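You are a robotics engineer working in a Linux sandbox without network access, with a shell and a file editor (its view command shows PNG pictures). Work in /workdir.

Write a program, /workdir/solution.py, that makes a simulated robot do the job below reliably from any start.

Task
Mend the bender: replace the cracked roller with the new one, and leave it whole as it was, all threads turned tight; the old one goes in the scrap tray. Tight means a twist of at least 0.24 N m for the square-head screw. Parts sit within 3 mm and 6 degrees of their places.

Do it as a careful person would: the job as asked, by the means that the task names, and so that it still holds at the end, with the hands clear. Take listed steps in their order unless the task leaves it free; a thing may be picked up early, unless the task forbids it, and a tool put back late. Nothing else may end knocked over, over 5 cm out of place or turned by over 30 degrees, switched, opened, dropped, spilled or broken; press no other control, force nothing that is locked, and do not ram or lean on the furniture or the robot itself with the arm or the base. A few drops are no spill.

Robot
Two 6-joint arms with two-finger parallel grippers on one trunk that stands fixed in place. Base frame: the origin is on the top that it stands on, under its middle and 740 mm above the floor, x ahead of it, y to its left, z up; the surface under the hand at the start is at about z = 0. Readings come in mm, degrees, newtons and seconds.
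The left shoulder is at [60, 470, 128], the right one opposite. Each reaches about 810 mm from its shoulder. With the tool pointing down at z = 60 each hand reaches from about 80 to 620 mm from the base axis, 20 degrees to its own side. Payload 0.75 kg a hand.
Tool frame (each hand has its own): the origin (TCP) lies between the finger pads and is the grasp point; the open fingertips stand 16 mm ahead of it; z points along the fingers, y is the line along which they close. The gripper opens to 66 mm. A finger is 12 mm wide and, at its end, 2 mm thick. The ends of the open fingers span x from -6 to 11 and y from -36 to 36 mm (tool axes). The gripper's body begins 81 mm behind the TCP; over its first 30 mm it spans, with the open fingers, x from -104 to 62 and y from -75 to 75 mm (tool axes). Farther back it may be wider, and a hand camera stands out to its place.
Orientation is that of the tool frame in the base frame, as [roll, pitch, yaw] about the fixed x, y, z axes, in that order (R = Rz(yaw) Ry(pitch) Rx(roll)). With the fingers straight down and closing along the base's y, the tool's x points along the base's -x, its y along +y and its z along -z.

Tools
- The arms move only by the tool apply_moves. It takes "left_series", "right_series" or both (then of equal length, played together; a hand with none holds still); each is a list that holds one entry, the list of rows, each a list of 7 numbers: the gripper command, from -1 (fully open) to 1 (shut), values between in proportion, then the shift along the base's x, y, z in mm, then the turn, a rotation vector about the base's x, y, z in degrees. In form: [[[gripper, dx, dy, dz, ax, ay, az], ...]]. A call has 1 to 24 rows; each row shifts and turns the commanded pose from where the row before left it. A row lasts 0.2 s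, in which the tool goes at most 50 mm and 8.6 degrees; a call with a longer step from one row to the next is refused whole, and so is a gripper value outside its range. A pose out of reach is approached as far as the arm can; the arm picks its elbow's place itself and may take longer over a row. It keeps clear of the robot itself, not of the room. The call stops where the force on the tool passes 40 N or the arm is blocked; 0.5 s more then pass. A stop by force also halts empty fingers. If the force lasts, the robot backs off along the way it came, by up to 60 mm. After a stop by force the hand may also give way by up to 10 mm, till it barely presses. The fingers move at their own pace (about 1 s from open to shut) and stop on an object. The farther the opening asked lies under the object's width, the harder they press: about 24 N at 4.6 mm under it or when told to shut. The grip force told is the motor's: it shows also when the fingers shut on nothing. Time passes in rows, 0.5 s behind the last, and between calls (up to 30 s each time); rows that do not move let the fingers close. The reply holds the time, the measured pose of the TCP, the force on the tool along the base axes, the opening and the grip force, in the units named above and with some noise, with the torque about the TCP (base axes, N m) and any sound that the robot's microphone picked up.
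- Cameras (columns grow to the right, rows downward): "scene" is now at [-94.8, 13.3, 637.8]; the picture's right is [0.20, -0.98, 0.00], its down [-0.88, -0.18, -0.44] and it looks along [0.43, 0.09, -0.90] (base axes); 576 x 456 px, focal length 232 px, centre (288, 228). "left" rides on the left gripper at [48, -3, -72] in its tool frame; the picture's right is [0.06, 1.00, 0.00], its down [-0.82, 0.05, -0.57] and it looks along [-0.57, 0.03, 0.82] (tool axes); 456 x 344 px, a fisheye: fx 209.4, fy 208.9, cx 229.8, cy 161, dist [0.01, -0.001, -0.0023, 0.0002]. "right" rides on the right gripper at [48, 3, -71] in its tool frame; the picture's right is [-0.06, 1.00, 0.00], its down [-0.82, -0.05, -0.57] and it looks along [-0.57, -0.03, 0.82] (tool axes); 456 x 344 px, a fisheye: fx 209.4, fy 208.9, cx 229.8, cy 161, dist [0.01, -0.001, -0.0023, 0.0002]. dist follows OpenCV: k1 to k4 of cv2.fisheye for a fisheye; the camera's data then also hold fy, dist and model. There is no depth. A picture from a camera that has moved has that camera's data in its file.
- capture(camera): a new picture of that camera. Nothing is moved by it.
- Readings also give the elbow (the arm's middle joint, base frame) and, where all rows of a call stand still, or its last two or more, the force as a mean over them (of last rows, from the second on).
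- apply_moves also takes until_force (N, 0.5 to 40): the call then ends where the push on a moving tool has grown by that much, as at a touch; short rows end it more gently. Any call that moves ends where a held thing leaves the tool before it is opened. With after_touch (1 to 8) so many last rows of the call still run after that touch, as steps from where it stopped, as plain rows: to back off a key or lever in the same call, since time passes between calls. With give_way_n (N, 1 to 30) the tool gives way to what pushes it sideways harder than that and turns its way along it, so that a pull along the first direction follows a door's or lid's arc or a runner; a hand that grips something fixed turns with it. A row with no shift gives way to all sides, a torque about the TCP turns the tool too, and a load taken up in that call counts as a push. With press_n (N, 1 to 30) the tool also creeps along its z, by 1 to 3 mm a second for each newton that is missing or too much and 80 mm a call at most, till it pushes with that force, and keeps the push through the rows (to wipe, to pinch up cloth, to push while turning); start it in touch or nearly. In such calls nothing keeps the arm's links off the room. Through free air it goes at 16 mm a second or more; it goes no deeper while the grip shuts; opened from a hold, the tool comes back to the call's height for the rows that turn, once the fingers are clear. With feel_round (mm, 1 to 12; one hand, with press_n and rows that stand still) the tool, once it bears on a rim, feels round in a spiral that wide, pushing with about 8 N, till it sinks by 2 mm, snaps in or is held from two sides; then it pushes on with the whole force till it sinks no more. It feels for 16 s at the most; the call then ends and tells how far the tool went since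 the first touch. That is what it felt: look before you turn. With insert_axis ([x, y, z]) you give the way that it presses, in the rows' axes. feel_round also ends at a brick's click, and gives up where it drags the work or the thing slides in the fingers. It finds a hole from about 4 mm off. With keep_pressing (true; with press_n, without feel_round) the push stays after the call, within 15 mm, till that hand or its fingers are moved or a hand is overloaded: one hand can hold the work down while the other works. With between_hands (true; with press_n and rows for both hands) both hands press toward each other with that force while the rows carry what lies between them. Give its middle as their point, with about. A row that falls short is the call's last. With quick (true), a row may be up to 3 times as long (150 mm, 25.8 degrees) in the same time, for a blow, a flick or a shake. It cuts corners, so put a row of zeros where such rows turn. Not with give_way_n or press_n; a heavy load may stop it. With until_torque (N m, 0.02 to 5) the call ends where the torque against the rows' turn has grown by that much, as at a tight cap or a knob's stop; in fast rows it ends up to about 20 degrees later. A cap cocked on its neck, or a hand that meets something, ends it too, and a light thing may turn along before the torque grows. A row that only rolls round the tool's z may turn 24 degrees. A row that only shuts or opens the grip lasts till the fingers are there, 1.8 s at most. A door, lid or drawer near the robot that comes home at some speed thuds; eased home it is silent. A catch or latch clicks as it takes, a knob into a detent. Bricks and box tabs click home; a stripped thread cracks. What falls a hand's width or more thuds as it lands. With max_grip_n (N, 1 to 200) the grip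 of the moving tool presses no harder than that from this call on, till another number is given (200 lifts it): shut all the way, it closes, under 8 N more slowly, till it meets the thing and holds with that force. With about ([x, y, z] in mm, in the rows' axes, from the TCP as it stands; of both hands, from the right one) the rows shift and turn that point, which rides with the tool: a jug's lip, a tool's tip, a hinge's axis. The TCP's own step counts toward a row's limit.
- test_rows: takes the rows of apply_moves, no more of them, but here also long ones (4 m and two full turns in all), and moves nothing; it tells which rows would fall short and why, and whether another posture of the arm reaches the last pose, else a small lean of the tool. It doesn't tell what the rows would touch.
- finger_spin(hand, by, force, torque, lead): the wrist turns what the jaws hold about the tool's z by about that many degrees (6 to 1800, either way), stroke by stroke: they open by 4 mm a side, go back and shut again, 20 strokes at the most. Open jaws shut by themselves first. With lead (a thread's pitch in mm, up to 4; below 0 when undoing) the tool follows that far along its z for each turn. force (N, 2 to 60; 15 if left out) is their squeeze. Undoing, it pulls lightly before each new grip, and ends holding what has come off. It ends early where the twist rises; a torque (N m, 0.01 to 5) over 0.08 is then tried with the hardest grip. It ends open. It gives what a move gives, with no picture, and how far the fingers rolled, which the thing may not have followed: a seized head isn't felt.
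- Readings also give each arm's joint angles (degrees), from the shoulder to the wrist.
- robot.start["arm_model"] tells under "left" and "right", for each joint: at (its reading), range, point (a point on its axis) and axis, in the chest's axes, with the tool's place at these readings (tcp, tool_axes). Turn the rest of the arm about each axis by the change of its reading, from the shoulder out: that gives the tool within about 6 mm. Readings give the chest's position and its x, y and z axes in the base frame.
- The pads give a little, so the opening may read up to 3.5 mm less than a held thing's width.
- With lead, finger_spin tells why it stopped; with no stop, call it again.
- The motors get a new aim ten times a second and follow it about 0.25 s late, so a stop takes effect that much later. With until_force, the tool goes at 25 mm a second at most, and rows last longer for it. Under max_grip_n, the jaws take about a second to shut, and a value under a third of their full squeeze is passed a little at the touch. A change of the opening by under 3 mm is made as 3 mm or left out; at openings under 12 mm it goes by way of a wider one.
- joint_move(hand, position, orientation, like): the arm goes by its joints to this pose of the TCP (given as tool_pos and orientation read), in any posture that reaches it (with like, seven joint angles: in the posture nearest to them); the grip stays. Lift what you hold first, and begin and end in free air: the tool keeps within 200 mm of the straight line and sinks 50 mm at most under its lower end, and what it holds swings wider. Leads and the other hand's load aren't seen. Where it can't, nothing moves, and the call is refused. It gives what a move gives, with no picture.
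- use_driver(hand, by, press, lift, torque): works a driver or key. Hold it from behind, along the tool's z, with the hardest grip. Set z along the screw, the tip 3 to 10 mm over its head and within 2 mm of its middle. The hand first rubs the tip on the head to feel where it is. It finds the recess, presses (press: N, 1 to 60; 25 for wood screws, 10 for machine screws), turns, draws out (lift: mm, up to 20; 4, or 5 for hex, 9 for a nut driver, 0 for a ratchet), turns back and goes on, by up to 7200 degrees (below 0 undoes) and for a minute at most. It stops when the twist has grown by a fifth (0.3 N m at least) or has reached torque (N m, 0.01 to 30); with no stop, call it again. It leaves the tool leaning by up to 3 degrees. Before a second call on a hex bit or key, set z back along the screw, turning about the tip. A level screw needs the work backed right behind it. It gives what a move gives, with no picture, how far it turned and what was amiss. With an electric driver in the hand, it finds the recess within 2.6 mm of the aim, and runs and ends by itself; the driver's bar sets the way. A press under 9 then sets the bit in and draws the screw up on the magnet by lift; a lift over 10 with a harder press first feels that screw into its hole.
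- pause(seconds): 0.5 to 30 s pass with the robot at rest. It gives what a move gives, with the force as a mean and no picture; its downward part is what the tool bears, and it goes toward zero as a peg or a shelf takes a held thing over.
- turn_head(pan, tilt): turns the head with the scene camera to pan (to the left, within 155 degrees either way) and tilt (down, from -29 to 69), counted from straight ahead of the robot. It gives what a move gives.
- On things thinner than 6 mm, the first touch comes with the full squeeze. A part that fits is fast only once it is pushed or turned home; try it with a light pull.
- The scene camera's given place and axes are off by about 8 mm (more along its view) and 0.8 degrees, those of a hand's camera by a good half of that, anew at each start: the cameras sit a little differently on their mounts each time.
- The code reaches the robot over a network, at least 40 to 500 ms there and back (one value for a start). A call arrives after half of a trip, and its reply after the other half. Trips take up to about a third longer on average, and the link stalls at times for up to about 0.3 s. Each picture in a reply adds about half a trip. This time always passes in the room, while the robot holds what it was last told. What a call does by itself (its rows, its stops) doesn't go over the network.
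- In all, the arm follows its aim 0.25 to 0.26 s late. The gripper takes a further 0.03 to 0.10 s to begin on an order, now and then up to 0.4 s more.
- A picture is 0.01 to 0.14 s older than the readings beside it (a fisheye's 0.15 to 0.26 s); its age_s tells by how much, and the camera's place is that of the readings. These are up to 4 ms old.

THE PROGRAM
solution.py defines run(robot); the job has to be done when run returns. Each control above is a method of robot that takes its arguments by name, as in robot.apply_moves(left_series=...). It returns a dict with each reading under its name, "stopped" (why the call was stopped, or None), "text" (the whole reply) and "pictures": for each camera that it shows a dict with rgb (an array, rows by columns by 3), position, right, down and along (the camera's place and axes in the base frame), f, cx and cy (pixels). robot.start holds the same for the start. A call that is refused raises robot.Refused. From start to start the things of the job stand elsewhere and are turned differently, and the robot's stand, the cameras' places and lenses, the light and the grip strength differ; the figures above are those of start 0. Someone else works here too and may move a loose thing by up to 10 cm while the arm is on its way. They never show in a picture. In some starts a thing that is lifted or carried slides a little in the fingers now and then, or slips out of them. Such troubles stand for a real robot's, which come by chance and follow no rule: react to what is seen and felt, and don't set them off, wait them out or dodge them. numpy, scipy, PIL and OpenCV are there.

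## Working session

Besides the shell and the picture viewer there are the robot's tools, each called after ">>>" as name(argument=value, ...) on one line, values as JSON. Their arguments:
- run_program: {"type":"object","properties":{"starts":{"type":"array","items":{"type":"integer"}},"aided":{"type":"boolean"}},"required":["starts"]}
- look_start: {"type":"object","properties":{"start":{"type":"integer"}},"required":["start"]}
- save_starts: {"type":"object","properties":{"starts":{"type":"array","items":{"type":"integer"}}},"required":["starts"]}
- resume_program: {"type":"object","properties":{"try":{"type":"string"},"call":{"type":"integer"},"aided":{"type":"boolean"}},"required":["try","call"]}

Start 0 reads:
time_s: 0.0
left_tool_pos: [311.9, 167.5, 228.3]
left_orientation: [179.5, -0.5, 180.0]
left_ft_force: [-0.2, 0.3, -0.6]
left_ft_torque: [0.02, -0.04, 0.01]
left_gripper_width: 66.1
left_gripper_force: 0.1
left_joint angles: [50.2, 7.2, 0.0, 81.0, 0.1, 92.6, 50.1]
left_elbow: [122.1, 396.0, 417.9]
right_tool_pos: [323.3, -144.1, 262.7]
right_orientation: [-179.5, -0.3, -179.9]
right_ft_force: [-0.1, 0.2, -0.2]
right_ft_torque: [0.04, 0.0, 0.02]
right_gripper_width: 66.1
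right_gripper_force: 0.1
right_joint angles: [51.1, 13.1, 0.0, 66.3, 0.0, 101.2, 51.0]
right_elbow: [139.1, -371.9, 407.1]
chest position: [0.2, -0.1, 128.0]
chest axes: [[1.0, 0.0004, 0.0], [-0.0004, 1.0, 0.0], [0.0, 0.0, 1.0]]
head pan, tilt: [11.5, 63.9]
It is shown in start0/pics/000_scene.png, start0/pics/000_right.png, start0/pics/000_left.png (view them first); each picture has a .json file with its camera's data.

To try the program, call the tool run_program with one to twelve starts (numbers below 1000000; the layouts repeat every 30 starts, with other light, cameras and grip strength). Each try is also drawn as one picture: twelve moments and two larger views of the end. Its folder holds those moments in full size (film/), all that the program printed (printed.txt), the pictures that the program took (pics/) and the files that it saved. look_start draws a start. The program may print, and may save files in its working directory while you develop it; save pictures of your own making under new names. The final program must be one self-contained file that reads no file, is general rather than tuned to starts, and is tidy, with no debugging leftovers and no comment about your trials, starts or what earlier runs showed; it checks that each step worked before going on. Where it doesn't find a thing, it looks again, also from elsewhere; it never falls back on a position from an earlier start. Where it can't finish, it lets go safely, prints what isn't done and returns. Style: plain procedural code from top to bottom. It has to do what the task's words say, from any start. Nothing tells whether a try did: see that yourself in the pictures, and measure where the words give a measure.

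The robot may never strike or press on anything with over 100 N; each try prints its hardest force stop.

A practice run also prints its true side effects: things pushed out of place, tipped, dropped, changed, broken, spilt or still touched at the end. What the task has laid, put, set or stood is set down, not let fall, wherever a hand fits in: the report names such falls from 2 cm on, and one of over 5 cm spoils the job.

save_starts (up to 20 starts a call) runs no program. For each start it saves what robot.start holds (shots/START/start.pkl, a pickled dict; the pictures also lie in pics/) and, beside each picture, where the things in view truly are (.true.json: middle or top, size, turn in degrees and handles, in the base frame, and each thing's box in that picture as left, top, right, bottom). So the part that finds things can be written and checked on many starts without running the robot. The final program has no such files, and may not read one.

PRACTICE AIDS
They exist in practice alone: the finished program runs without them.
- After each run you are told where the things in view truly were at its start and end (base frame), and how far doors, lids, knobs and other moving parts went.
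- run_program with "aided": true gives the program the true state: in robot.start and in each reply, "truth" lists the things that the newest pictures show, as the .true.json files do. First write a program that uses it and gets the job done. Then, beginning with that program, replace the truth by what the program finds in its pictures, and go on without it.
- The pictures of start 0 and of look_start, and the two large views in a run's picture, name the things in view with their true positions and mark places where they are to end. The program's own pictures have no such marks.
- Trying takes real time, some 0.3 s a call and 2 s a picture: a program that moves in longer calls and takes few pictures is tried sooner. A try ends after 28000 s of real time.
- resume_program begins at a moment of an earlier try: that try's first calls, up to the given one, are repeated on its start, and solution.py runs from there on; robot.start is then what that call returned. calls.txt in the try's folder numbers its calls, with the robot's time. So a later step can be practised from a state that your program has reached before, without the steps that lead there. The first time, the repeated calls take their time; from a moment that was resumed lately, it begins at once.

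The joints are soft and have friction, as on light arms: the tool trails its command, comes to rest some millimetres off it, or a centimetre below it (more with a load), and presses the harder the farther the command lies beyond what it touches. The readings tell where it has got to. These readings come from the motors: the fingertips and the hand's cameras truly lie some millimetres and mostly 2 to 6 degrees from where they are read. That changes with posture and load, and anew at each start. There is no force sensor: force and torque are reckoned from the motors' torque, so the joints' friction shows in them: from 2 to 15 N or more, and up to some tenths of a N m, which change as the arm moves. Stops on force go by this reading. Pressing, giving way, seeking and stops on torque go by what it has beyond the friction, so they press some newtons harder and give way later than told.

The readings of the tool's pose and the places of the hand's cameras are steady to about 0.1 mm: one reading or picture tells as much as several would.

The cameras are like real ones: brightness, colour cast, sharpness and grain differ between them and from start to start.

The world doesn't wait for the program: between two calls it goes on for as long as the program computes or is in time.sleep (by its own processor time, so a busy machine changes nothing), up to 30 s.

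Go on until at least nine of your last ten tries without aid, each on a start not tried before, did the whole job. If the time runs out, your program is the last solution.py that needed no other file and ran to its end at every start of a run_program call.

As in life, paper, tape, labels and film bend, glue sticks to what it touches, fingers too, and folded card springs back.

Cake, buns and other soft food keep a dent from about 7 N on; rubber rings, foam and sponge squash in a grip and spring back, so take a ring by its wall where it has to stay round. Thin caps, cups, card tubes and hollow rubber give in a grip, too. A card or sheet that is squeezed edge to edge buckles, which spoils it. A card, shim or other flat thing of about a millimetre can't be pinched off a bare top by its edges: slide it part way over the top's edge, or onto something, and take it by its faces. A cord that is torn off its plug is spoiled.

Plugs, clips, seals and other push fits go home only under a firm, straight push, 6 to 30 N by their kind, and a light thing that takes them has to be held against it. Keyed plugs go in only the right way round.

```bash
cd /workdir; ls -laR . | head -50; cat start0/pics/*.json; nproc; python3 -V; pip list 2>/dev/null
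```

```text
.:
total 16
drwxr-xr-x  4 agent agent 4096 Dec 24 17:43 .
drwxr-xr-x 22 root  root  4096 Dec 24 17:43 ..
drwxr-xr-x  2 agent agent 4096 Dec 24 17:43 pics
drwxr-xr-x  3 agent agent 4096 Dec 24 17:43 start0

./pics:
total 8
drwxr-xr-x 2 agent agent 4096 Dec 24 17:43 .
drwxr-xr-x 4 agent agent 4096 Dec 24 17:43 ..

./start0:
total 12
drwxr-xr-x 3 agent agent 4096 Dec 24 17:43 .
drwxr-xr-x 4 agent agent 4096 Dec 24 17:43 ..
drwxr-xr-x 2 agent agent 4096 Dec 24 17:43 pics

./start0/pics:
total 836
drwxr-xr-x 2 agent agent   4096 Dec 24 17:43 .
drwxr-xr-x 3 agent agent   4096 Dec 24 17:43 ..
-rw-r--r-- 1 agent agent    269 Jan  1  1970 000_left.json
-rw-r--r-- 1 agent agent 227914 Jan  1  1970 000_left.png
-rw-r--r-- 1 agent agent    270 Jan  1  1970 000_right.json
-rw-r--r-- 1 agent agent 239554 Jan  1  1970 000_right.png
-rw-r--r-- 1 agent agent    192 Jan  1  1970 000_scene.json
-rw-r--r-- 1 agent agent 362284 Jan  1  1970 000_scene.png
{"position": [265.2, 164.7, 301.0], "right": [-0.0599, 0.9982, 0.0106], "down": [0.8224, 0.0434, 0.5672], "along": [0.5657, 0.0427, -0.8235], "f": 209.4, "cx": 229.8, "cy": 161.0, "fy": 208.9, "dist": [0.01, -0.001, -0.0023, 0.0002], "model": "fisheye", "age_s": 0.191}{"position": [275.3, -141.1, 334.0], "right": [0.0586, 0.9983, -0.0079], "down": [0.8203, -0.0437, 0.5702], "along": [0.569, -0.0398, -0.8214], "f": 209.4, "cx": 229.8, "cy": 161.0, "fy": 208.9, "dist": [0.01, -0.001, -0.0023, 0.0002], "model": "fisheye", "age_s": 0.16}{"position": [-94.8, 13.3, 637.8], "right": [0.1999, -0.9798, 0.0], "down": [-0.88, -0.1795, -0.4397], "along": [0.4308, 0.0879, -0.8982], "f": 231.6, "cx": 288.0, "cy": 228.0, "age_s": 0.092}2
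Python 3.13.15
```

View /workdir/start0/pics/000_scene.png

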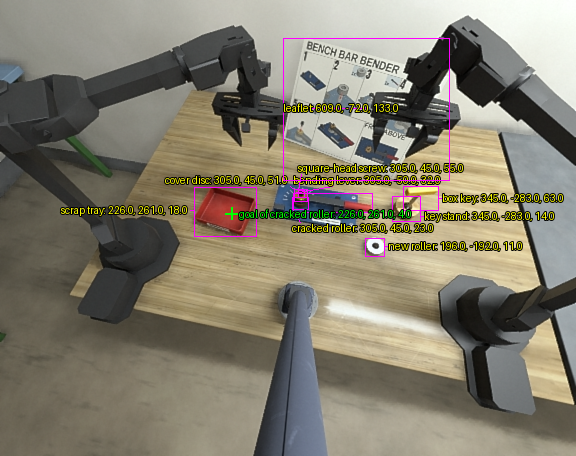

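View /workdir/start0/pics/000_right.png

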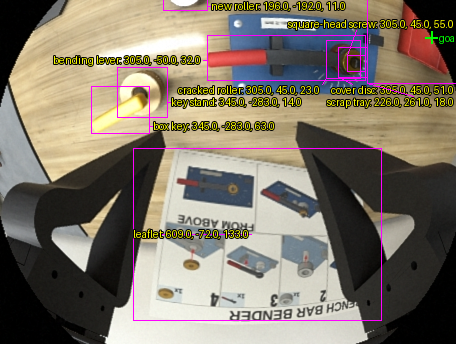

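View /workdir/start0/pics/000_left.png

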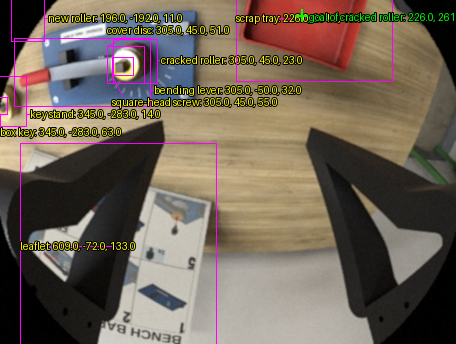

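>>> save_starts(starts=[0,1,2,3,4,5,6,7,8,9,10,11,12,13,14,15,16,17,18,19])

```text
shots/0: start.pkl, pics/000_scene.true.json, pics/000_right.true.json, pics/000_left.true.json
shots/1: start.pkl, pics/000_scene.true.json, pics/000_right.true.json, pics/000_left.true.json
shots/2: start.pkl, pics/000_scene.true.json, pics/000_right.true.json, pics/000_left.true.json
shots/3: start.pkl, pics/000_scene.true.json, pics/000_right.true.json, pics/000_left.true.json
shots/4: start.pkl, pics/000_scene.true.json, pics/000_right.true.json, pics/000_left.true.json
shots/5: start.pkl, pics/000_scene.true.json, pics/000_right.true.json, pics/000_left.true.json
shots/6: start.pkl, pics/000_scene.true.json, pics/000_right.true.json, pics/000_left.true.json
shots/7: start.pkl, pics/000_scene.true.json, pics/000_right.true.json, pics/000_left.true.json
shots/8: start.pkl, pics/000_scene.true.json, pics/000_right.true.json, pics/000_left.true.json
shots/9: start.pkl, pics/000_scene.true.json, pics/000_right.true.json, pics/000_left.true.json
shots/10: start.pkl, pics/000_scene.true.json, pics/000_right.true.json, pics/000_left.true.json
shots/11: start.pkl, pics/000_scene.true.json, pics/000_right.true.json, pics/000_left.true.json
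shots/12: start.pkl, pics/000_scene.true.json, pics/000_right.true.json, pics/000_left.true.json
shots/13: start.pkl, pics/000_scene.true.json, pics/000_right.true.json, pics/000_left.true.json
shots/14: start.pkl, pics/000_scene.true.json, pics/000_right.true.json, pics/000_left.true.json
shots/15: start.pkl, pics/000_scene.true.json, pics/000_right.true.json, pics/000_left.true.json
shots/16: start.pkl, pics/000_scene.true.json, pics/000_right.true.json, pics/000_left.true.json
shots/17: start.pkl, pics/000_scene.true.json, pics/000_right.true.json, pics/000_left.true.json
shots/18: start.pkl, pics/000_scene.true.json, pics/000_right.true.json, pics/000_left.true.json
shots/19: start.pkl, pics/000_scene.true.json, pics/000_right.true.json, pics/000_left.true.json
```

```bash
cd /workdir; ls shots/0 shots/0/pics; cat shots/0/pics/000_scene.true.json; echo; python3 -c "
import pickle
s=pickle.load(open('shots/0/start.pkl','rb'))
for k,v in s.items():
    if k=='pictures':
        for c,p in v.items(): print(c,{a:(b if a!='rgb' else b.shape) for a,b in p.items()})
    else: print(k,':',v)
"; python3 -c "import numpy,scipy,cv2,PIL;print(numpy.__version__,scipy.__version__,cv2.__version__,PIL.__version__)"; python3 -c "import matplotlib"; python3 -c "import torch"; python3 -c "import numba"; which gcc cc; free -g
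```

```text
shots/0:
pics
start.pkl

shots/0/pics:
000_left.json
000_left.png
000_left.true.json
000_right.json
000_right.png
000_right.true.json
000_scene.json
000_scene.png
000_scene.true.json
{"time_s": 0.0, "things": [{"name": "new roller", "centre": [196.0, -192.0, 11.0], "size": [50.0, 50.0, 22.0], "yaw": 172.0, "tilt": 0, "foot_top_z": [0.0, 22.0], "box": [365, 238, 384, 256]}, {"name": "bending lever", "centre": [305.0, -50.0, 32.0], "size": [235.0, 44.0, 38.0], "yaw": -90.0, "tilt": 0, "foot_top_z": [13.0, 51.0], "box": [293, 193, 372, 212]}, {"name": "cover disc", "centre": [305.0, 45.0, 51.0], "size": [38.0, 38.0, 8.0], "yaw": -90.0, "tilt": 0, "foot_top_z": [47.0, 55.0], "box": [294, 189, 307, 201]}, {"name": "square-head screw", "centre": [305.0, 45.0, 55.0], "size": [18.0, 18.0, 29.0], "yaw": -90.0, "tilt": 0, "foot_top_z": [40.0, 69.0], "box": [298, 190, 304, 197]}, {"name": "cracked roller", "centre": [305.0, 45.0, 23.0], "size": [50.0, 50.0, 22.0], "yaw": -90.0, "tilt": 0, "foot_top_z": [12.0, 34.0], "box": [292, 197, 308, 209]}, {"name": "bender scrap", "top": [226.0, 261.0, 4.0], "size": [144.0, 114.0], "yaw": -97.0}, {"name": "box key", "centre": [345.0, -283.0, 63.0], "size": [85.0, 24.0, 110.0], "yaw": -74.0, "tilt": 0, "foot_top_z": [8.0, 118.0], "box": [403, 186, 438, 210]}, {"name": "scrap tray", "centre": [226.0, 261.0, 18.0], "size": [150.0, 120.0, 35.0], "yaw": -97.0, "tilt": 0, "foot_top_z": [0.0, 35.0], "box": [194, 187, 256, 236]}, {"name": "key stand", "centre": [345.0, -283.0, 14.0], "size": [72.0, 72.0, 28.0], "yaw": -74.0, "tilt": 0, "foot_top_z": [0.0, 28.0], "box": [392, 196, 420, 221]}, {"name": "leaflet", "centre": [609.0, -72.0, 133.0], "size": [420.0, 193.0, 265.0], "yaw": -105.0, "tilt": 0, "foot_top_z": [0.0, 265.0], "box": [283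, 38, 449, 180]}]}
stopped : None
text : time_s: 0.0
left_tool_pos: [311.9, 167.5, 228.3]
left_orientation: [179.5, -0.5, 180.0]
left_ft_force: [-0.2, 0.3, -0.6]
left_ft_torque: [0.02, -0.04, 0.01]
left_gripper_width: 66.1
left_gripper_force: 0.1
left_joint angles: [50.2, 7.2, 0.0, 81.0, 0.1, 92.6, 50.1]
left_elbow: [122.1, 396.0, 417.9]
right_tool_pos: [323.3, -144.1, 262.7]
right_orientation: [-179.5, -0.3, -179.9]
right_ft_force: [-0.1, 0.2, -0.2]
right_ft_torque: [0.04, 0.0, 0.02]
right_gripper_width: 66.1
right_gripper_force: 0.1
right_joint angles: [51.1, 13.1, 0.0, 66.3, 0.0, 101.2, 51.0]
right_elbow: [139.1, -371.9, 407.1]
chest position: [0.2, -0.1, 128.0]
chest axes: [[1.0, 0.0004, 0.0], [-0.0004, 1.0, 0.0], [0.0, 0.0, 1.0]]
head pan, tilt: [11.5, 63.9]
time_s : 0.0
left_tool_pos : [311.9, 167.5, 228.3]
left_orientation : [179.5, -0.5, 180.0]
left_ft_force : [-0.2, 0.3, -0.6]
left_ft_torque : [0.02, -0.04, 0.01]
left_gripper_width : 66.1
left_gripper_force : 0.1
left_joint angles : [50.2, 7.2, 0.0, 81.0, 0.1, 92.6, 50.1]
left_elbow : [122.1, 396.0, 417.9]
right_tool_pos : [323.3, -144.1, 262.7]
right_orientation : [-179.5, -0.3, -179.9]
right_ft_force : [-0.1, 0.2, -0.2]
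right_ft_torque : [0.04, 0.0, 0.02]
right_gripper_width : 66.1
right_gripper_force : 0.1
right_joint angles : [51.1, 13.1, 0.0, 66.3, 0.0, 101.2, 51.0]
right_elbow : [139.1, -371.9, 407.1]
chest position : [0.2, -0.1, 128.0]
chest axes : [[1.0, 0.0004, 0.0], [-0.0004, 1.0, 0.0], [0.0, 0.0, 1.0]]
head pan, tilt : [11.5, 63.9]
scene {'position': array([-94.8,  13.3, 637.8]), 'right': array([ 0.1999, -0.9798,  0.    ]), 'down': array([-0.88  , -0.1795, -0.4397]), 'along': array([ 0.4308,  0.0879, -0.8982]), 'f': 231.6, 'cx': 288.0, 'cy': 228.0, 'age_s': 0.092, 'rgb': (456, 576, 3)}
right {'position': array([ 275.3, -141.1,  334. ]), 'right': array([ 0.0586,  0.9983, -0.0079]), 'down': array([ 0.8203, -0.0437,  0.5702]), 'along': array([ 0.569 , -0.0398, -0.8214]), 'f': 209.4, 'cx': 229.8, 'cy': 161.0, 'fy': 208.9, 'dist': array([ 0.01  , -0.001 , -0.0023,  0.0002]), 'model': 'fisheye', 'age_s': 0.16, 'rgb': (344, 456, 3)}
left {'position': array([265.2, 164.7, 301. ]), 'right': array([-0.0599,  0.9982,  0.0106]), 'down': array([0.8224, 0.0434, 0.5672]), 'along': array([ 0.5657,  0.0427, -0.8235]), 'f': 209.4, 'cx': 229.8, 'cy': 161.0, 'fy': 208.9, 'dist': array([ 0.01  , -0.001 , -0.0023,  0.0002]), 'model': 'fisheye', 'age_s': 0.191, 'rgb': (344, 456, 3)}
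arm_model : {'left': {'at': [50.17, 7.18, 0.0, 80.96, 0.08, 92.64, 50.09], 'range': [[-175.0, 175.0], [-104.0, 70.0], [0.0, 0.0], [2.0, 178.0], [-175.0, 175.0], [-105.0, 126.0], [-175.0, 175.0]], 'point': [[60.0, 470.0, -48.0], [60.0, 470.0, 0.0], [60.0, 470.0, 0.0], [121.9, 395.8, 290.2], [249.9, 242.3, 296.7], [313.9, 165.6, 300.0], [312.9, 166.6, 195.2]], 'axis': [[0.0, 0.0, -1.0], [0.7679, 0.6406, 0.0], [0.0, 0.0, 0.0], [0.7679, 0.6406, 0.0], [-0.6402, 0.7675, -0.0325], [0.7679, 0.6405, -0.0014], [0.0098, -0.0095, 0.9999]], 'slides': [False, False, False, False, False, False, False], 'tcp': [312.1, 167.5, 100.3], 'tool_axes': [[-1.0, 0.0005, 0.009], [0.0006, 1.0, 0.0095], [-0.009, 0.0095, -0.9999]]}, 'right': {'at': [51.07, 13.07, 0.0, 66.25, -0.02, 101.25, 50.97], 'range': [[-175.0, 175.0], [-104.0, 70.0], [0.0, 0.0], [2.0, 178.0], [-175.0, 175.0], [-105.0, 126.0], [-175.0, 175.0]], 'point': [[60.0, -470.0, -48.0], [60.0, -470.0, 0.0], [60.0, -470.0, 0.0], [139.1, -372.1, 278.8], [262.6, -219.2, 315.9], [324.3, -142.8, 334.4], [323.7, -143.6, 229.7]], 'axis': [[0.0, 0.0, 1.0], [-0.7779, 0.6284, 0.0], [0.0, 0.0, 0.0], [-0.7779, 0.6284, 0.0], [0.6175, 0.7645, 0.1853], [-0.7779, 0.6284, -0.0004], [-0.0059, -0.008, -1.0]], 'slides': [False, False, False, False, False, False, False], 'tcp': [323.2, -144.4, 134.7], 'tool_axes': [[-1.0, -0.0008, 0.0052], [-0.0009, 1.0, -0.008], [-0.0052, -0.008, -1.0]]}}
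2.3.5 1.16.1 4.12.0 12.3.0
               total        used        free      shared  buff/cache   available
Mem:               3           0           3           0           0           3
Swap:              0           0           0Traceback (most recent call last):
  File "<string>", line 1, in <module>
    import matplotlib
ModuleNotFoundError: No module named 'matplotlib'
Traceback (most recent call last):
  File "<string>", line 1, in <module>
    import torch
ModuleNotFoundError: No module named 'torch'
Traceback (most recent call last):
  File "<string>", line 1, in <module>
    import numba
ModuleNotFoundError: No module named 'numba'
which: no gcc in (/usr/local/sbin:/usr/local/bin:/usr/sbin:/usr/bin:/sbin:/bin)
which: no cc in (/usr/local/sbin:/usr/local/bin:/usr/sbin:/usr/bin:/sbin:/bin)
```

>>> save_starts(starts=[20,21,22,23,24,25,26,27,28,29])

```text
shots/20: start.pkl, pics/000_scene.true.json, pics/000_right.true.json, pics/000_left.true.json
shots/21: start.pkl, pics/000_scene.true.json, pics/000_right.true.json, pics/000_left.true.json
shots/22: start.pkl, pics/000_scene.true.json, pics/000_right.true.json, pics/000_left.true.json
shots/23: start.pkl, pics/000_scene.true.json, pics/000_right.true.json, pics/000_left.true.json
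shots/24: start.pkl, pics/000_scene.true.json, pics/000_right.true.json, pics/000_left.true.json
shots/25: start.pkl, pics/000_scene.true.json, pics/000_right.true.json, pics/000_left.true.json
shots/26: start.pkl, pics/000_scene.true.json, pics/000_right.true.json, pics/000_left.true.json
shots/27: start.pkl, pics/000_scene.true.json, pics/000_right.true.json, pics/000_left.true.json
shots/28: start.pkl, pics/000_scene.true.json, pics/000_right.true.json, pics/000_left.true.json
shots/29: start.pkl, pics/000_scene.true.json, pics/000_right.true.json, pics/000_left.true.json
```

```bash
cd /workdir; python3 -c "
import json,pickle
for i in range(30):
    t=json.load(open(f'shots/{i}/pics/000_scene.true.json'))['things']
    s=pickle.load(open(f'shots/{i}/start.pkl','rb'))
    print(i,s['head pan, tilt'],s['left_tool_pos'],s['right_tool_pos'],s['chest position'], s['pictures']['scene']['position'],s['pictures']['scene']['f'], s['pictures']['left']['f'])
    for x in sorted(t,key=lambda x:x['name']):
        if x['name']!='bender scrap' and (i<6 or x['name'] not in('cover disc','key stand')): print('    ',x['name'],x.get('centre'),x['size'],x['yaw'],x.get('tilt'))
"
python3 -c "
from PIL import Image
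for k in range(5):
    im=Image.new('RGB',(576*3,456*2))
    for j in range(6):
        im.paste(Image.open(f'/workdir/shots/{k*6+j}/pics/000_scene.png'),(576*(j%3),456*(j//3)))
    im.save(f'/workdir/pics/m{k}.png')
"
```

```text
0 [11.5, 63.9] [311.9, 167.5, 228.3] [323.3, -144.1, 262.7] [0.2, -0.1, 128.0] [-94.8  13.3 637.8] 231.6 209.4
     bending lever [305.0, -50.0, 32.0] [235.0, 44.0, 38.0] -90.0 0
     box key [345.0, -283.0, 63.0] [85.0, 24.0, 110.0] -74.0 0
     cover disc [305.0, 45.0, 51.0] [38.0, 38.0, 8.0] -90.0 0
     cracked roller [305.0, 45.0, 23.0] [50.0, 50.0, 22.0] -90.0 0
     key stand [345.0, -283.0, 14.0] [72.0, 72.0, 28.0] -74.0 0
     leaflet [609.0, -72.0, 133.0] [420.0, 193.0, 265.0] -105.0 0
     new roller [196.0, -192.0, 11.0] [50.0, 50.0, 22.0] 172.0 0
     scrap tray [226.0, 261.0, 18.0] [150.0, 120.0, 35.0] -97.0 0
     square-head screw [305.0, 45.0, 55.0] [18.0, 18.0, 29.0] -90.0 0
1 [-1.0, 62.1] [309.1, 173.7, 275.8] [322.0, -148.1, 228.0] [-0.1, 0.1, 127.9] [-90.9  -1.2 639.9] 292.1 209.4
     bending lever [205.0, -50.0, 32.0] [235.0, 44.0, 38.0] -90.0 0
     box key [223.0, -287.0, 63.0] [85.0, 24.0, 110.0] -71.0 0
     cover disc [205.0, 45.0, 51.0] [38.0, 38.0, 8.0] -90.0 0
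     cracked roller [205.0, 45.0, 23.0] [50.0, 50.0, 22.0] -90.0 0
     key stand [223.0, -287.0, 14.0] [72.0, 72.0, 28.0] -71.0 0
     leaflet [502.0, 55.0, 133.0] [420.0, 193.0, 265.0] -88.0 0
     new roller [112.0, -249.0, 11.0] [50.0, 50.0, 22.0] -48.0 0
     scrap tray [140.0, 223.0, 18.0] [150.0, 120.0, 35.0] -69.0 0
     square-head screw [205.0, 45.0, 55.0] [18.0, 18.0, 29.0] -90.0 0
2 [10.5, 57.0] [277.1, 351.6, 289.3] [396.1, -469.3, 204.4] [0.1, -0.1, 128.0] [-85.6  13.8 646.3] 281.8 209.4
     bar rack [245.0, -795.0, 10.0] [74.0, 142.0, 20.0] -90.0 0
     bending lever [205.0, 50.0, 32.0] [235.0, 44.0, 38.0] -90.0 0
     box key [194.0, -130.0, 63.0] [85.0, 24.0, 110.0] -85.0 0
     cover disc [205.0, 145.0, 51.0] [38.0, 38.0, 8.0] -90.0 0
     cracked roller [205.0, 145.0, 23.0] [50.0, 50.0, 22.0] -90.0 0
     key stand [194.0, -130.0, 14.0] [72.0, 72.0, 28.0] -85.0 0
     new roller [204.0, -268.0, 11.0] [50.0, 50.0, 22.0] 157.0 0
     reinforcing bar [245.0, -774.0, 17.0] [10.0, 10.0, 215.0] -90.0 90
     reinforcing bar [245.0, -816.0, 17.0] [10.0, 10.0, 215.0] -90.0 90
     scrap tray [306.0, 385.0, 18.0] [150.0, 120.0, 35.0] -113.0 0
     square-head screw [205.0, 145.0, 55.0] [18.0, 18.0, 29.0] -90.0 0
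3 [21.6, 49.0] [331.4, 295.3, 261.8] [285.6, -53.4, 273.0] [0.0, -0.1, 127.9] [-81.2  31.2 657.6] 278.9 209.4
     bending lever [305.0, 0.0, 32.0] [235.0, 44.0, 38.0] -90.0 0
     box key [346.0, -268.0, 63.0] [85.0, 24.0, 110.0] -100.0 0
     cover disc [305.0, 95.0, 51.0] [38.0, 38.0, 8.0] -90.0 0
     cracked roller [305.0, 95.0, 23.0] [50.0, 50.0, 22.0] -90.0 0
     key stand [346.0, -268.0, 14.0] [72.0, 72.0, 28.0] -100.0 0
     leaflet [636.0, 24.0, 133.0] [420.0, 193.0, 265.0] -85.0 0
     new roller [400.0, -41.0, 11.0] [50.0, 50.0, 22.0] 175.0 0
     scrap tray [418.0, 273.0, 18.0] [150.0, 120.0, 35.0] -63.0 0
     square-head screw [305.0, 95.0, 55.0] [18.0, 18.0, 29.0] -90.0 0
4 [16.7, 47.7] [316.5, 160.1, 228.5] [343.3, -87.3, 227.2] [-0.1, 0.0, 128.0] [-77.5  24.8 659.5] 219.9 209.4
     bending lever [305.0, -50.0, 32.0] [235.0, 44.0, 38.0] -90.0 0
     box key [311.0, -249.0, 63.0] [85.0, 24.0, 110.0] -85.0 0
     cover disc [305.0, 45.0, 51.0] [38.0, 38.0, 8.0] -90.0 0
     cracked roller [305.0, 45.0, 23.0] [50.0, 50.0, 22.0] -90.0 0
     key stand [311.0, -249.0, 14.0] [72.0, 72.0, 28.0] -85.0 0
     leaflet [625.0, -45.0, 133.0] [420.0, 193.0, 265.0] -98.0 0
     new roller [436.0, -82.0, 11.0] [50.0, 50.0, 22.0] 44.0 0
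     scrap tray [271.0, 241.0, 18.0] [150.0, 120.0, 35.0] -106.0 0
     square-head screw [305.0, 45.0, 55.0] [18.0, 18.0, 29.0] -90.0 0
5 [15.6, 65.0] [299.1, 189.9, 262.1] [286.1, -50.2, 255.7] [0.1, -0.0, 128.1] [-97.2  17.5 636.5] 247.4 209.4
     bending lever [205.0, -50.0, 32.0] [235.0, 44.0, 38.0] -90.0 0
     box key [321.0, -145.0, 63.0] [85.0, 24.0, 110.0] -101.0 0
     cover disc [205.0, 45.0, 51.0] [38.0, 38.0, 8.0] -90.0 0
     cracked roller [205.0, 45.0, 23.0] [50.0, 50.0, 22.0] -90.0 0
     key stand [321.0, -145.0, 14.0] [72.0, 72.0, 28.0] -101.0 0
     leaflet [554.0, 18.0, 133.0] [420.0, 193.0, 265.0] -95.0 0
     new roller [317.0, 40.0, 11.0] [50.0, 50.0, 22.0] 141.0 0
     scrap tray [321.0, 252.0, 18.0] [150.0, 120.0, 35.0] -96.0 0
     square-head screw [205.0, 45.0, 55.0] [18.0, 18.0, 29.0] -90.0 0
6 [0.1, 57.1] [314.8, 163.1, 228.7] [346.9, -73.2, 226.8] [-0.2, -0.0, 128.2] [-8.450e+01  1.000e-01  6.462e+02] 246.8 209.4
     bending lever [305.0, -50.0, 32.0] [235.0, 44.0, 38.0] -90.0 0
     box key [266.0, -319.0, 63.0] [85.0, 24.0, 110.0] -113.0 0
     cracked roller [305.0, 45.0, 23.0] [50.0, 50.0, 22.0] -90.0 0
     leaflet [631.0, -122.0, 133.0] [420.0, 193.0, 265.0] -79.0 0
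     new roller [66.0, -100.0, 11.0] [50.0, 50.0, 22.0] -13.0 0
     scrap tray [433.0, 220.0, 18.0] [150.0, 120.0, 35.0] -100.0 0
     square-head screw [305.0, 45.0, 55.0] [18.0, 18.0, 29.0] -90.0 0
7 [8.5, 54.3] [328.7, 132.2, 228.0] [316.7, -159.8, 271.3] [-0.2, -0.0, 127.9] [-82.   11.6 650. ] 226.6 209.4
     bending lever [255.0, -100.0, 32.0] [235.0, 44.0, 38.0] -90.0 0
     box key [275.0, -282.0, 63.0] [85.0, 24.0, 110.0] -119.0 0
     cracked roller [255.0, -5.0, 23.0] [50.0, 50.0, 22.0] -90.0 0
     leaflet [519.0, 47.0, 133.0] [420.0, 193.0, 265.0] -97.0 0
     new roller [134.0, -153.0, 11.0] [50.0, 50.0, 22.0] -30.0 0
     scrap tray [243.0, 267.0, 18.0] [150.0, 120.0, 35.0] -75.0 0
     square-head screw [255.0, -5.0, 55.0] [18.0, 18.0, 29.0] -90.0 0
8 [10.1, 64.1] [318.8, 154.5, 228.5] [328.6, -131.4, 259.0] [-0.1, -0.0, 128.1] [-94.6  11.7 637.5] 274.6 209.4
     bending lever [255.0, -100.0, 32.0] [235.0, 44.0, 38.0] -90.0 0
     box key [403.0, -321.0, 63.0] [85.0, 24.0, 110.0] -58.0 0
     cracked roller [255.0, -5.0, 23.0] [50.0, 50.0, 22.0] -90.0 0
     leaflet [502.0, 13.0, 133.0] [420.0, 193.0, 265.0] -104.0 0
     new roller [55.0, -95.0, 11.0] [50.0, 50.0, 22.0] -7.0 0
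     scrap tray [245.0, 243.0, 18.0] [150.0, 120.0, 35.0] -74.0 0
     square-head screw [255.0, -5.0, 55.0] [18.0, 18.0, 29.0] -90.0 0
9 [13.0, 63.2] [315.4, 162.0, 279.7] [341.0, -96.6, 257.5] [0.2, 0.0, 127.9] [-94.2  15.2 638.5] 242.2 209.4
     bending lever [305.0, -50.0, 32.0] [235.0, 44.0, 38.0] -90.0 0
     box key [290.0, -339.0, 63.0] [85.0, 24.0, 110.0] -79.0 0
     cracked roller [305.0, 45.0, 23.0] [50.0, 50.0, 22.0] -90.0 0
     leaflet [608.0, -157.0, 133.0] [420.0, 193.0, 265.0] -102.0 0
     new roller [135.0, -165.0, 11.0] [50.0, 50.0, 22.0] 180.0 0
     scrap tray [306.0, 317.0, 18.0] [150.0, 120.0, 35.0] -82.0 0
     square-head screw [305.0, 45.0, 55.0] [18.0, 18.0, 29.0] -90.0 0
10 [-1.3, 53.5] [322.1, 148.1, 251.1] [338.8, -101.9, 227.3] [-0.1, 0.0, 128.0] [-80.2  -1.9 651.1] 287.8 209.4
     bending lever [255.0, -50.0, 32.0] [235.0, 44.0, 38.0] -90.0 0
     box key [405.0, -187.0, 63.0] [85.0, 24.0, 110.0] -81.0 0
     cracked roller [255.0, 45.0, 23.0] [50.0, 50.0, 22.0] -90.0 0
     leaflet [600.0, 52.0, 133.0] [420.0, 193.0, 265.0] -88.0 0
     new roller [175.0, -208.0, 11.0] [50.0, 50.0, 22.0] 84.0 0
     scrap tray [345.0, 264.0, 18.0] [150.0, 120.0, 35.0] -55.0 0
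     square-head screw [255.0, 45.0, 55.0] [18.0, 18.0, 29.0] -90.0 0
11 [36.3, 60.2] [304.1, 409.3, 286.9] [396.0, -470.2, 204.1] [0.1, 0.0, 127.8] [-102.2   42.3  642.2] 223.3 209.4
     bar rack [345.0, -795.0, 10.0] [74.0, 142.0, 20.0] -90.0 0
     bending lever [305.0, 50.0, 32.0] [235.0, 44.0, 38.0] -90.0 0
     box key [377.0, -157.0, 63.0] [85.0, 24.0, 110.0] -80.0 0
     cracked roller [305.0, 145.0, 23.0] [50.0, 50.0, 22.0] -90.0 0
     new roller [96.0, -48.0, 11.0] [50.0, 50.0, 22.0] -133.0 0
     reinforcing bar [345.0, -774.0, 17.0] [10.0, 10.0, 215.0] -90.0 90
     reinforcing bar [345.0, -816.0, 17.0] [10.0, 10.0, 215.0] -90.0 90
     scrap tray [384.0, 388.0, 18.0] [150.0, 120.0, 35.0] -111.0 0
     square-head screw [305.0, 145.0, 55.0] [18.0, 18.0, 29.0] -90.0 0
12 [-6.5, 65.7] [329.0, 131.8, 249.2] [322.6, -145.1, 228.3] [-0.1, -0.0, 128.2] [-96.3  -7.4 635.7] 232.7 209.4
     bending lever [255.0, -100.0, 32.0] [235.0, 44.0, 38.0] -90.0 0
     box key [371.0, -332.0, 63.0] [85.0, 24.0, 110.0] -57.0 0
     cracked roller [255.0, -5.0, 23.0] [50.0, 50.0, 22.0] -90.0 0
     leaflet [599.0, 23.0, 133.0] [420.0, 193.0, 265.0] -94.0 0
     new roller [39.0, -188.0, 11.0] [50.0, 50.0, 22.0] 19.0 0
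     scrap tray [224.0, 222.0, 18.0] [150.0, 120.0, 35.0] -109.0 0
     square-head screw [255.0, -5.0, 55.0] [18.0, 18.0, 29.0] -90.0 0
13 [7.5, 64.5] [400.8, 296.7, 228.8] [349.7, -56.2, 226.1] [0.1, 0.1, 127.9] [-94.7   8.6 637.1] 259.6 209.4
     bending lever [255.0, -50.0, 32.0] [235.0, 44.0, 38.0] -90.0 0
     box key [324.0, -241.0, 63.0] [85.0, 24.0, 110.0] -76.0 0
     cracked roller [255.0, 45.0, 23.0] [50.0, 50.0, 22.0] -90.0 0
     leaflet [566.0, 56.0, 133.0] [420.0, 193.0, 265.0] -98.0 0
     new roller [122.0, 28.0, 11.0] [50.0, 50.0, 22.0] 46.0 0
     scrap tray [234.0, 234.0, 18.0] [150.0, 120.0, 35.0] -88.0 0
     square-head screw [255.0, 45.0, 55.0] [18.0, 18.0, 29.0] -90.0 0
14 [15.4, 51.1] [319.7, 151.5, 271.4] [340.9, -95.7, 227.6] [-0.2, -0.1, 128.0] [-80.4  22.  654.5] 226.0 209.4
     bending lever [205.0, -50.0, 32.0] [235.0, 44.0, 38.0] -90.0 0
     box key [361.0, -253.0, 63.0] [85.0, 24.0, 110.0] -69.0 0
     cracked roller [205.0, 45.0, 23.0] [50.0, 50.0, 22.0] -90.0 0
     leaflet [532.0, 31.0, 133.0] [420.0, 193.0, 265.0] -93.0 0
     new roller [207.0, -261.0, 11.0] [50.0, 50.0, 22.0] 39.0 0
     scrap tray [229.0, 317.0, 18.0] [150.0, 120.0, 35.0] -80.0 0
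     square-head screw [205.0, 45.0, 55.0] [18.0, 18.0, 29.0] -90.0 0
15 [5.3, 57.5] [315.0, 163.6, 276.7] [274.2, -95.3, 274.9] [0.1, 0.0, 128.1] [-85.4   7.  645.6] 255.2 209.4
     bending lever [305.0, -50.0, 32.0] [235.0, 44.0, 38.0] -90.0 0
     box key [409.0, -300.0, 63.0] [85.0, 24.0, 110.0] -78.0 0
     cracked roller [305.0, 45.0, 23.0] [50.0, 50.0, 22.0] -90.0 0
     leaflet [612.0, -133.0, 133.0] [420.0, 193.0, 265.0] -85.0 0
     new roller [300.0, -274.0, 11.0] [50.0, 50.0, 22.0] 122.0 0
     scrap tray [411.0, 309.0, 18.0] [150.0, 120.0, 35.0] -71.0 0
     square-head screw [305.0, 45.0, 55.0] [18.0, 18.0, 29.0] -90.0 0
16 [10.6, 66.8] [354.3, 297.7, 264.7] [281.7, -68.8, 262.3] [0.1, -0.0, 128.1] [-98.6  11.5 634.5] 259.3 209.4
     bending lever [255.0, 0.0, 32.0] [235.0, 44.0, 38.0] -90.0 0
     box key [298.0, -261.0, 63.0] [85.0, 24.0, 110.0] -95.0 0
     cracked roller [255.0, 95.0, 23.0] [50.0, 50.0, 22.0] -90.0 0
     leaflet [540.0, -20.0, 133.0] [420.0, 193.0, 265.0] -94.0 0
     new roller [179.0, -231.0, 11.0] [50.0, 50.0, 22.0] -111.0 0
     scrap tray [192.0, 299.0, 18.0] [150.0, 120.0, 35.0] -85.0 0
     square-head screw [255.0, 95.0, 55.0] [18.0, 18.0, 29.0] -90.0 0
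17 [-1.4, 58.4] [331.9, 124.5, 227.3] [316.0, -160.7, 284.1] [0.0, 0.0, 128.0] [-86.1  -1.8 644.6] 254.4 209.4
     bending lever [255.0, -100.0, 32.0] [235.0, 44.0, 38.0] -90.0 0
     box key [304.0, -377.0, 63.0] [85.0, 24.0, 110.0] -52.0 0
     cracked roller [255.0, -5.0, 23.0] [50.0, 50.0, 22.0] -90.0 0
     leaflet [564.0, 26.0, 133.0] [420.0, 193.0, 265.0] -95.0 0
     new roller [113.0, -201.0, 11.0] [50.0, 50.0, 22.0] 116.0 0
     scrap tray [187.0, 172.0, 18.0] [150.0, 120.0, 35.0] -88.0 0
     square-head screw [255.0, -5.0, 55.0] [18.0, 18.0, 29.0] -90.0 0
18 [9.8, 63.7] [419.0, 300.9, 228.7] [351.7, -42.7, 226.8] [-0.1, 0.1, 128.0] [-94.1  11.4 638. ] 215.4 209.4
     bending lever [255.0, 0.0, 32.0] [235.0, 44.0, 38.0] -90.0 0
     box key [344.0, -227.0, 63.0] [85.0, 24.0, 110.0] -57.0 0
     cracked roller [255.0, 95.0, 23.0] [50.0, 50.0, 22.0] -90.0 0
     leaflet [577.0, 113.0, 133.0] [420.0, 193.0, 265.0] -86.0 0
     new roller [191.0, -231.0, 11.0] [50.0, 50.0, 22.0] -157.0 0
     scrap tray [248.0, 329.0, 18.0] [150.0, 120.0, 35.0] -54.0 0
     square-head screw [255.0, 95.0, 55.0] [18.0, 18.0, 29.0] -90.0 0
19 [-6.2, 67.0] [315.9, 160.1, 229.4] [329.7, -130.3, 228.7] [0.0, -0.1, 128.0] [-98.1  -6.8 634.3] 266.1 209.4
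     bending lever [305.0, -50.0, 32.0] [235.0, 44.0, 38.0] -90.0 0
     box key [404.0, -265.0, 63.0] [85.0, 24.0, 110.0] -112.0 0
     cracked roller [305.0, 45.0, 23.0] [50.0, 50.0, 22.0] -90.0 0
     leaflet [633.0, 26.0, 133.0] [420.0, 193.0, 265.0] -93.0 0
     new roller [295.0, -231.0, 11.0] [50.0, 50.0, 22.0] -179.0 0
     scrap tray [421.0, 279.0, 18.0] [150.0, 120.0, 35.0] -91.0 0
     square-head screw [305.0, 45.0, 55.0] [18.0, 18.0, 29.0] -90.0 0
20 [2.0, 59.8] [299.1, 190.8, 255.7] [330.2, -128.5, 228.2] [-0.2, 0.1, 127.9] [-87.8   2.4 642.8] 226.7 209.4
     bending lever [205.0, -50.0, 32.0] [235.0, 44.0, 38.0] -90.0 0
     box key [254.0, -272.0, 63.0] [85.0, 24.0, 110.0] -93.0 0
     cracked roller [205.0, 45.0, 23.0] [50.0, 50.0, 22.0] -90.0 0
     leaflet [542.0, -145.0, 133.0] [420.0, 193.0, 265.0] -87.0 0
     new roller [357.0, -159.0, 11.0] [50.0, 50.0, 22.0] -21.0 0
     scrap tray [286.0, 218.0, 18.0] [150.0, 120.0, 35.0] -112.0 0
     square-head screw [205.0, 45.0, 55.0] [18.0, 18.0, 29.0] -90.0 0
21 [14.0, 61.1] [321.7, 149.4, 228.0] [325.0, -140.9, 251.6] [0.1, -0.1, 127.9] [-91.7  17.1 641.1] 252.4 209.4
     bending lever [305.0, -50.0, 32.0] [235.0, 44.0, 38.0] -90.0 0
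     box key [403.0, -253.0, 63.0] [85.0, 24.0, 110.0] -115.0 0
     cracked roller [305.0, 45.0, 23.0] [50.0, 50.0, 22.0] -90.0 0
     leaflet [567.0, 72.0, 133.0] [420.0, 193.0, 265.0] -103.0 0
     new roller [286.0, -247.0, 11.0] [50.0, 50.0, 22.0] 102.0 0
     scrap tray [254.0, 267.0, 18.0] [150.0, 120.0, 35.0] -128.0 0
     square-head screw [305.0, 45.0, 55.0] [18.0, 18.0, 29.0] -90.0 0
22 [7.4, 54.8] [348.6, 232.1, 257.7] [288.1, -35.5, 262.8] [-0.1, 0.2, 128.0] [-82.2  10.1 649.4] 277.6 209.4
     bending lever [255.0, 0.0, 32.0] [235.0, 44.0, 38.0] -90.0 0
     box key [240.0, -205.0, 63.0] [85.0, 24.0, 110.0] -76.0 0
     cracked roller [255.0, 95.0, 23.0] [50.0, 50.0, 22.0] -90.0 0
     leaflet [543.0, 109.0, 133.0] [420.0, 193.0, 265.0] -78.0 0
     new roller [315.0, -331.0, 11.0] [50.0, 50.0, 22.0] 42.0 0
     scrap tray [233.0, 330.0, 18.0] [150.0, 120.0, 35.0] -98.0 0
     square-head screw [255.0, 95.0, 55.0] [18.0, 18.0, 29.0] -90.0 0
23 [6.9, 56.3] [297.3, 193.7, 304.2] [345.3, -79.4, 227.5] [0.0, 0.0, 128.1] [-84.    9.2 647.3] 236.8 209.4
     bending lever [255.0, 0.0, 32.0] [235.0, 44.0, 38.0] -90.0 0
     box key [331.0, -208.0, 63.0] [85.0, 24.0, 110.0] -77.0 0
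     cracked roller [255.0, 95.0, 23.0] [50.0, 50.0, 22.0] -90.0 0
     leaflet [539.0, 83.0, 133.0] [420.0, 193.0, 265.0] -99.0 0
     new roller [159.0, -275.0, 11.0] [50.0, 50.0, 22.0] 111.0 0
     scrap tray [278.0, 319.0, 18.0] [150.0, 120.0, 35.0] -112.0 0
     square-head screw [255.0, 95.0, 55.0] [18.0, 18.0, 29.0] -90.0 0
24 [23.3, 67.8] [323.2, 146.0, 260.0] [326.9, -136.2, 228.3] [-0.0, 0.2, 127.9] [-103.9   24.2  633.3] 222.7 209.4
     bending lever [305.0, -50.0, 32.0] [235.0, 44.0, 38.0] -90.0 0
     box key [361.0, -311.0, 63.0] [85.0, 24.0, 110.0] -89.0 0
     cracked roller [305.0, 45.0, 23.0] [50.0, 50.0, 22.0] -90.0 0
     leaflet [659.0, -4.0, 133.0] [420.0, 193.0, 265.0] -87.0 0
     new roller [191.0, -215.0, 11.0] [50.0, 50.0, 22.0] 3.0 0
     scrap tray [213.0, 297.0, 18.0] [150.0, 120.0, 35.0] -128.0 0
     square-head screw [305.0, 45.0, 55.0] [18.0, 18.0, 29.0] -90.0 0
25 [8.3, 64.3] [411.4, 327.8, 228.4] [289.1, -26.1, 257.4] [0.0, 0.0, 128.1] [-94.5   9.5 637.4] 232.2 209.4
     bending lever [305.0, 0.0, 32.0] [235.0, 44.0, 38.0] -90.0 0
     box key [385.0, -221.0, 63.0] [85.0, 24.0, 110.0] -61.0 0
     cracked roller [305.0, 95.0, 23.0] [50.0, 50.0, 22.0] -90.0 0
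     leaflet [536.0, 139.0, 133.0] [420.0, 193.0, 265.0] -100.0 0
     new roller [177.0, -175.0, 11.0] [50.0, 50.0, 22.0] 18.0 0
     scrap tray [306.0, 287.0, 18.0] [150.0, 120.0, 35.0] -98.0 0
     square-head screw [305.0, 95.0, 55.0] [18.0, 18.0, 29.0] -90.0 0
26 [3.0, 62.5] [330.6, 127.5, 227.8] [335.3, -114.7, 259.9] [-0.0, -0.0, 128.0] [-91.5   3.5 639.5] 230.8 209.4
     bending lever [255.0, -100.0, 32.0] [235.0, 44.0, 38.0] -90.0 0
     box key [419.0, -251.0, 63.0] [85.0, 24.0, 110.0] -112.0 0
     cracked roller [255.0, -5.0, 23.0] [50.0, 50.0, 22.0] -90.0 0
     leaflet [598.0, -128.0, 133.0] [420.0, 193.0, 265.0] -95.0 0
     new roller [126.0, -69.0, 11.0] [50.0, 50.0, 22.0] -8.0 0
     scrap tray [317.0, 256.0, 18.0] [150.0, 120.0, 35.0] -60.0 0
     square-head screw [255.0, -5.0, 55.0] [18.0, 18.0, 29.0] -90.0 0
27 [2.6, 58.6] [277.3, 220.4, 327.1] [279.6, -76.7, 273.0] [-0.1, -0.1, 128.0] [-86.4   3.3 644.2] 244.0 209.4
     bending lever [255.0, 0.0, 32.0] [235.0, 44.0, 38.0] -90.0 0
     box key [360.0, -127.0, 63.0] [85.0, 24.0, 110.0] -57.0 0
     cracked roller [255.0, 95.0, 23.0] [50.0, 50.0, 22.0] -90.0 0
     leaflet [572.0, -39.0, 133.0] [420.0, 193.0, 265.0] -97.0 0
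     new roller [218.0, -313.0, 11.0] [50.0, 50.0, 22.0] -19.0 0
     scrap tray [352.0, 352.0, 18.0] [150.0, 120.0, 35.0] -128.0 0
     square-head screw [255.0, 95.0, 55.0] [18.0, 18.0, 29.0] -90.0 0
28 [2.0, 60.7] [326.7, 137.2, 228.6] [336.7, -110.5, 227.7] [-0.1, -0.1, 128.2] [-89.1   2.5 641.6] 216.9 209.4
     bending lever [205.0, -50.0, 32.0] [235.0, 44.0, 38.0] -90.0 0
     box key [227.0, -298.0, 63.0] [85.0, 24.0, 110.0] -74.0 0
     cracked roller [205.0, 45.0, 23.0] [50.0, 50.0, 22.0] -90.0 0
     leaflet [552.0, 6.0, 133.0] [420.0, 193.0, 265.0] -91.0 0
     new roller [116.0, -195.0, 11.0] [50.0, 50.0, 22.0] -16.0 0
     scrap tray [299.0, 229.0, 18.0] [150.0, 120.0, 35.0] -97.0 0
     square-head screw [205.0, 45.0, 55.0] [18.0, 18.0, 29.0] -90.0 0
29 [8.2, 68.8] [360.4, 213.1, 228.4] [346.9, -71.8, 227.0] [-0.0, 0.1, 127.9] [-100.9    8.5  632.4] 295.7 209.4
     bending lever [255.0, -50.0, 32.0] [235.0, 44.0, 38.0] -90.0 0
     box key [300.0, -308.0, 63.0] [85.0, 24.0, 110.0] -86.0 0
     cracked roller [255.0, 45.0, 23.0] [50.0, 50.0, 22.0] -90.0 0
     leaflet [604.0, -61.0, 133.0] [420.0, 193.0, 265.0] -93.0 0
     new roller [95.0, -91.0, 11.0] [50.0, 50.0, 22.0] 127.0 0
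     scrap tray [213.0, 288.0, 18.0] [150.0, 120.0, 35.0] -117.0 0
     square-head screw [255.0, 45.0, 55.0] [18.0, 18.0, 29.0] -90.0 0
```

View /workdir/pics/m0.png

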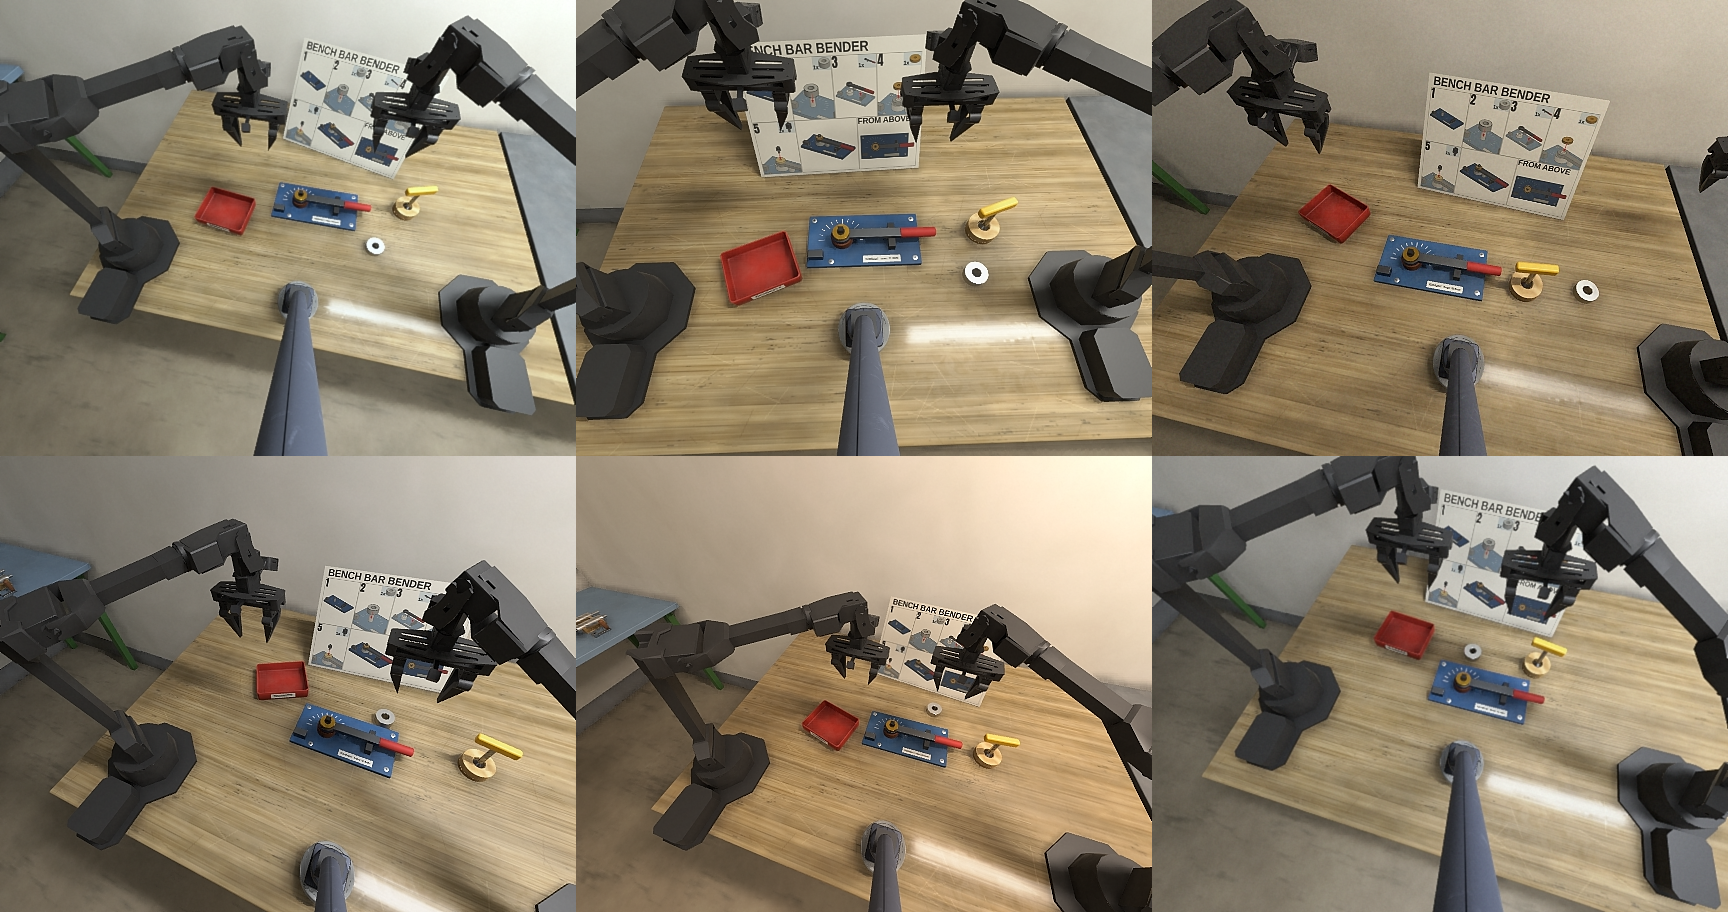

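```bash
cd /workdir; python3 -c "
from PIL import Image
im=Image.open('shots/2/pics/000_scene.png')
a=im.crop((255,60,470,230)).resize((215*5,170*5),Image.LANCZOS); a.save('pics/leaf.png')
im=Image.open('shots/1/pics/000_scene.png')
a=im.crop((220,180,440,300)).resize((220*6,120*6),Image.LANCZOS); a.save('pics/z1.png')
im=Image.new('RGB',(456*4,344*3))
for j in range(6):
    for k,c in enumerate(['left','right']):
        n=2*j+k
        im.paste(Image.open(f'/workdir/shots/{j}/pics/000_{c}.png'),(456*(n%4),344*(n//4)))
im.save('pics/h0.png')
"
```

```text
(no output)
```

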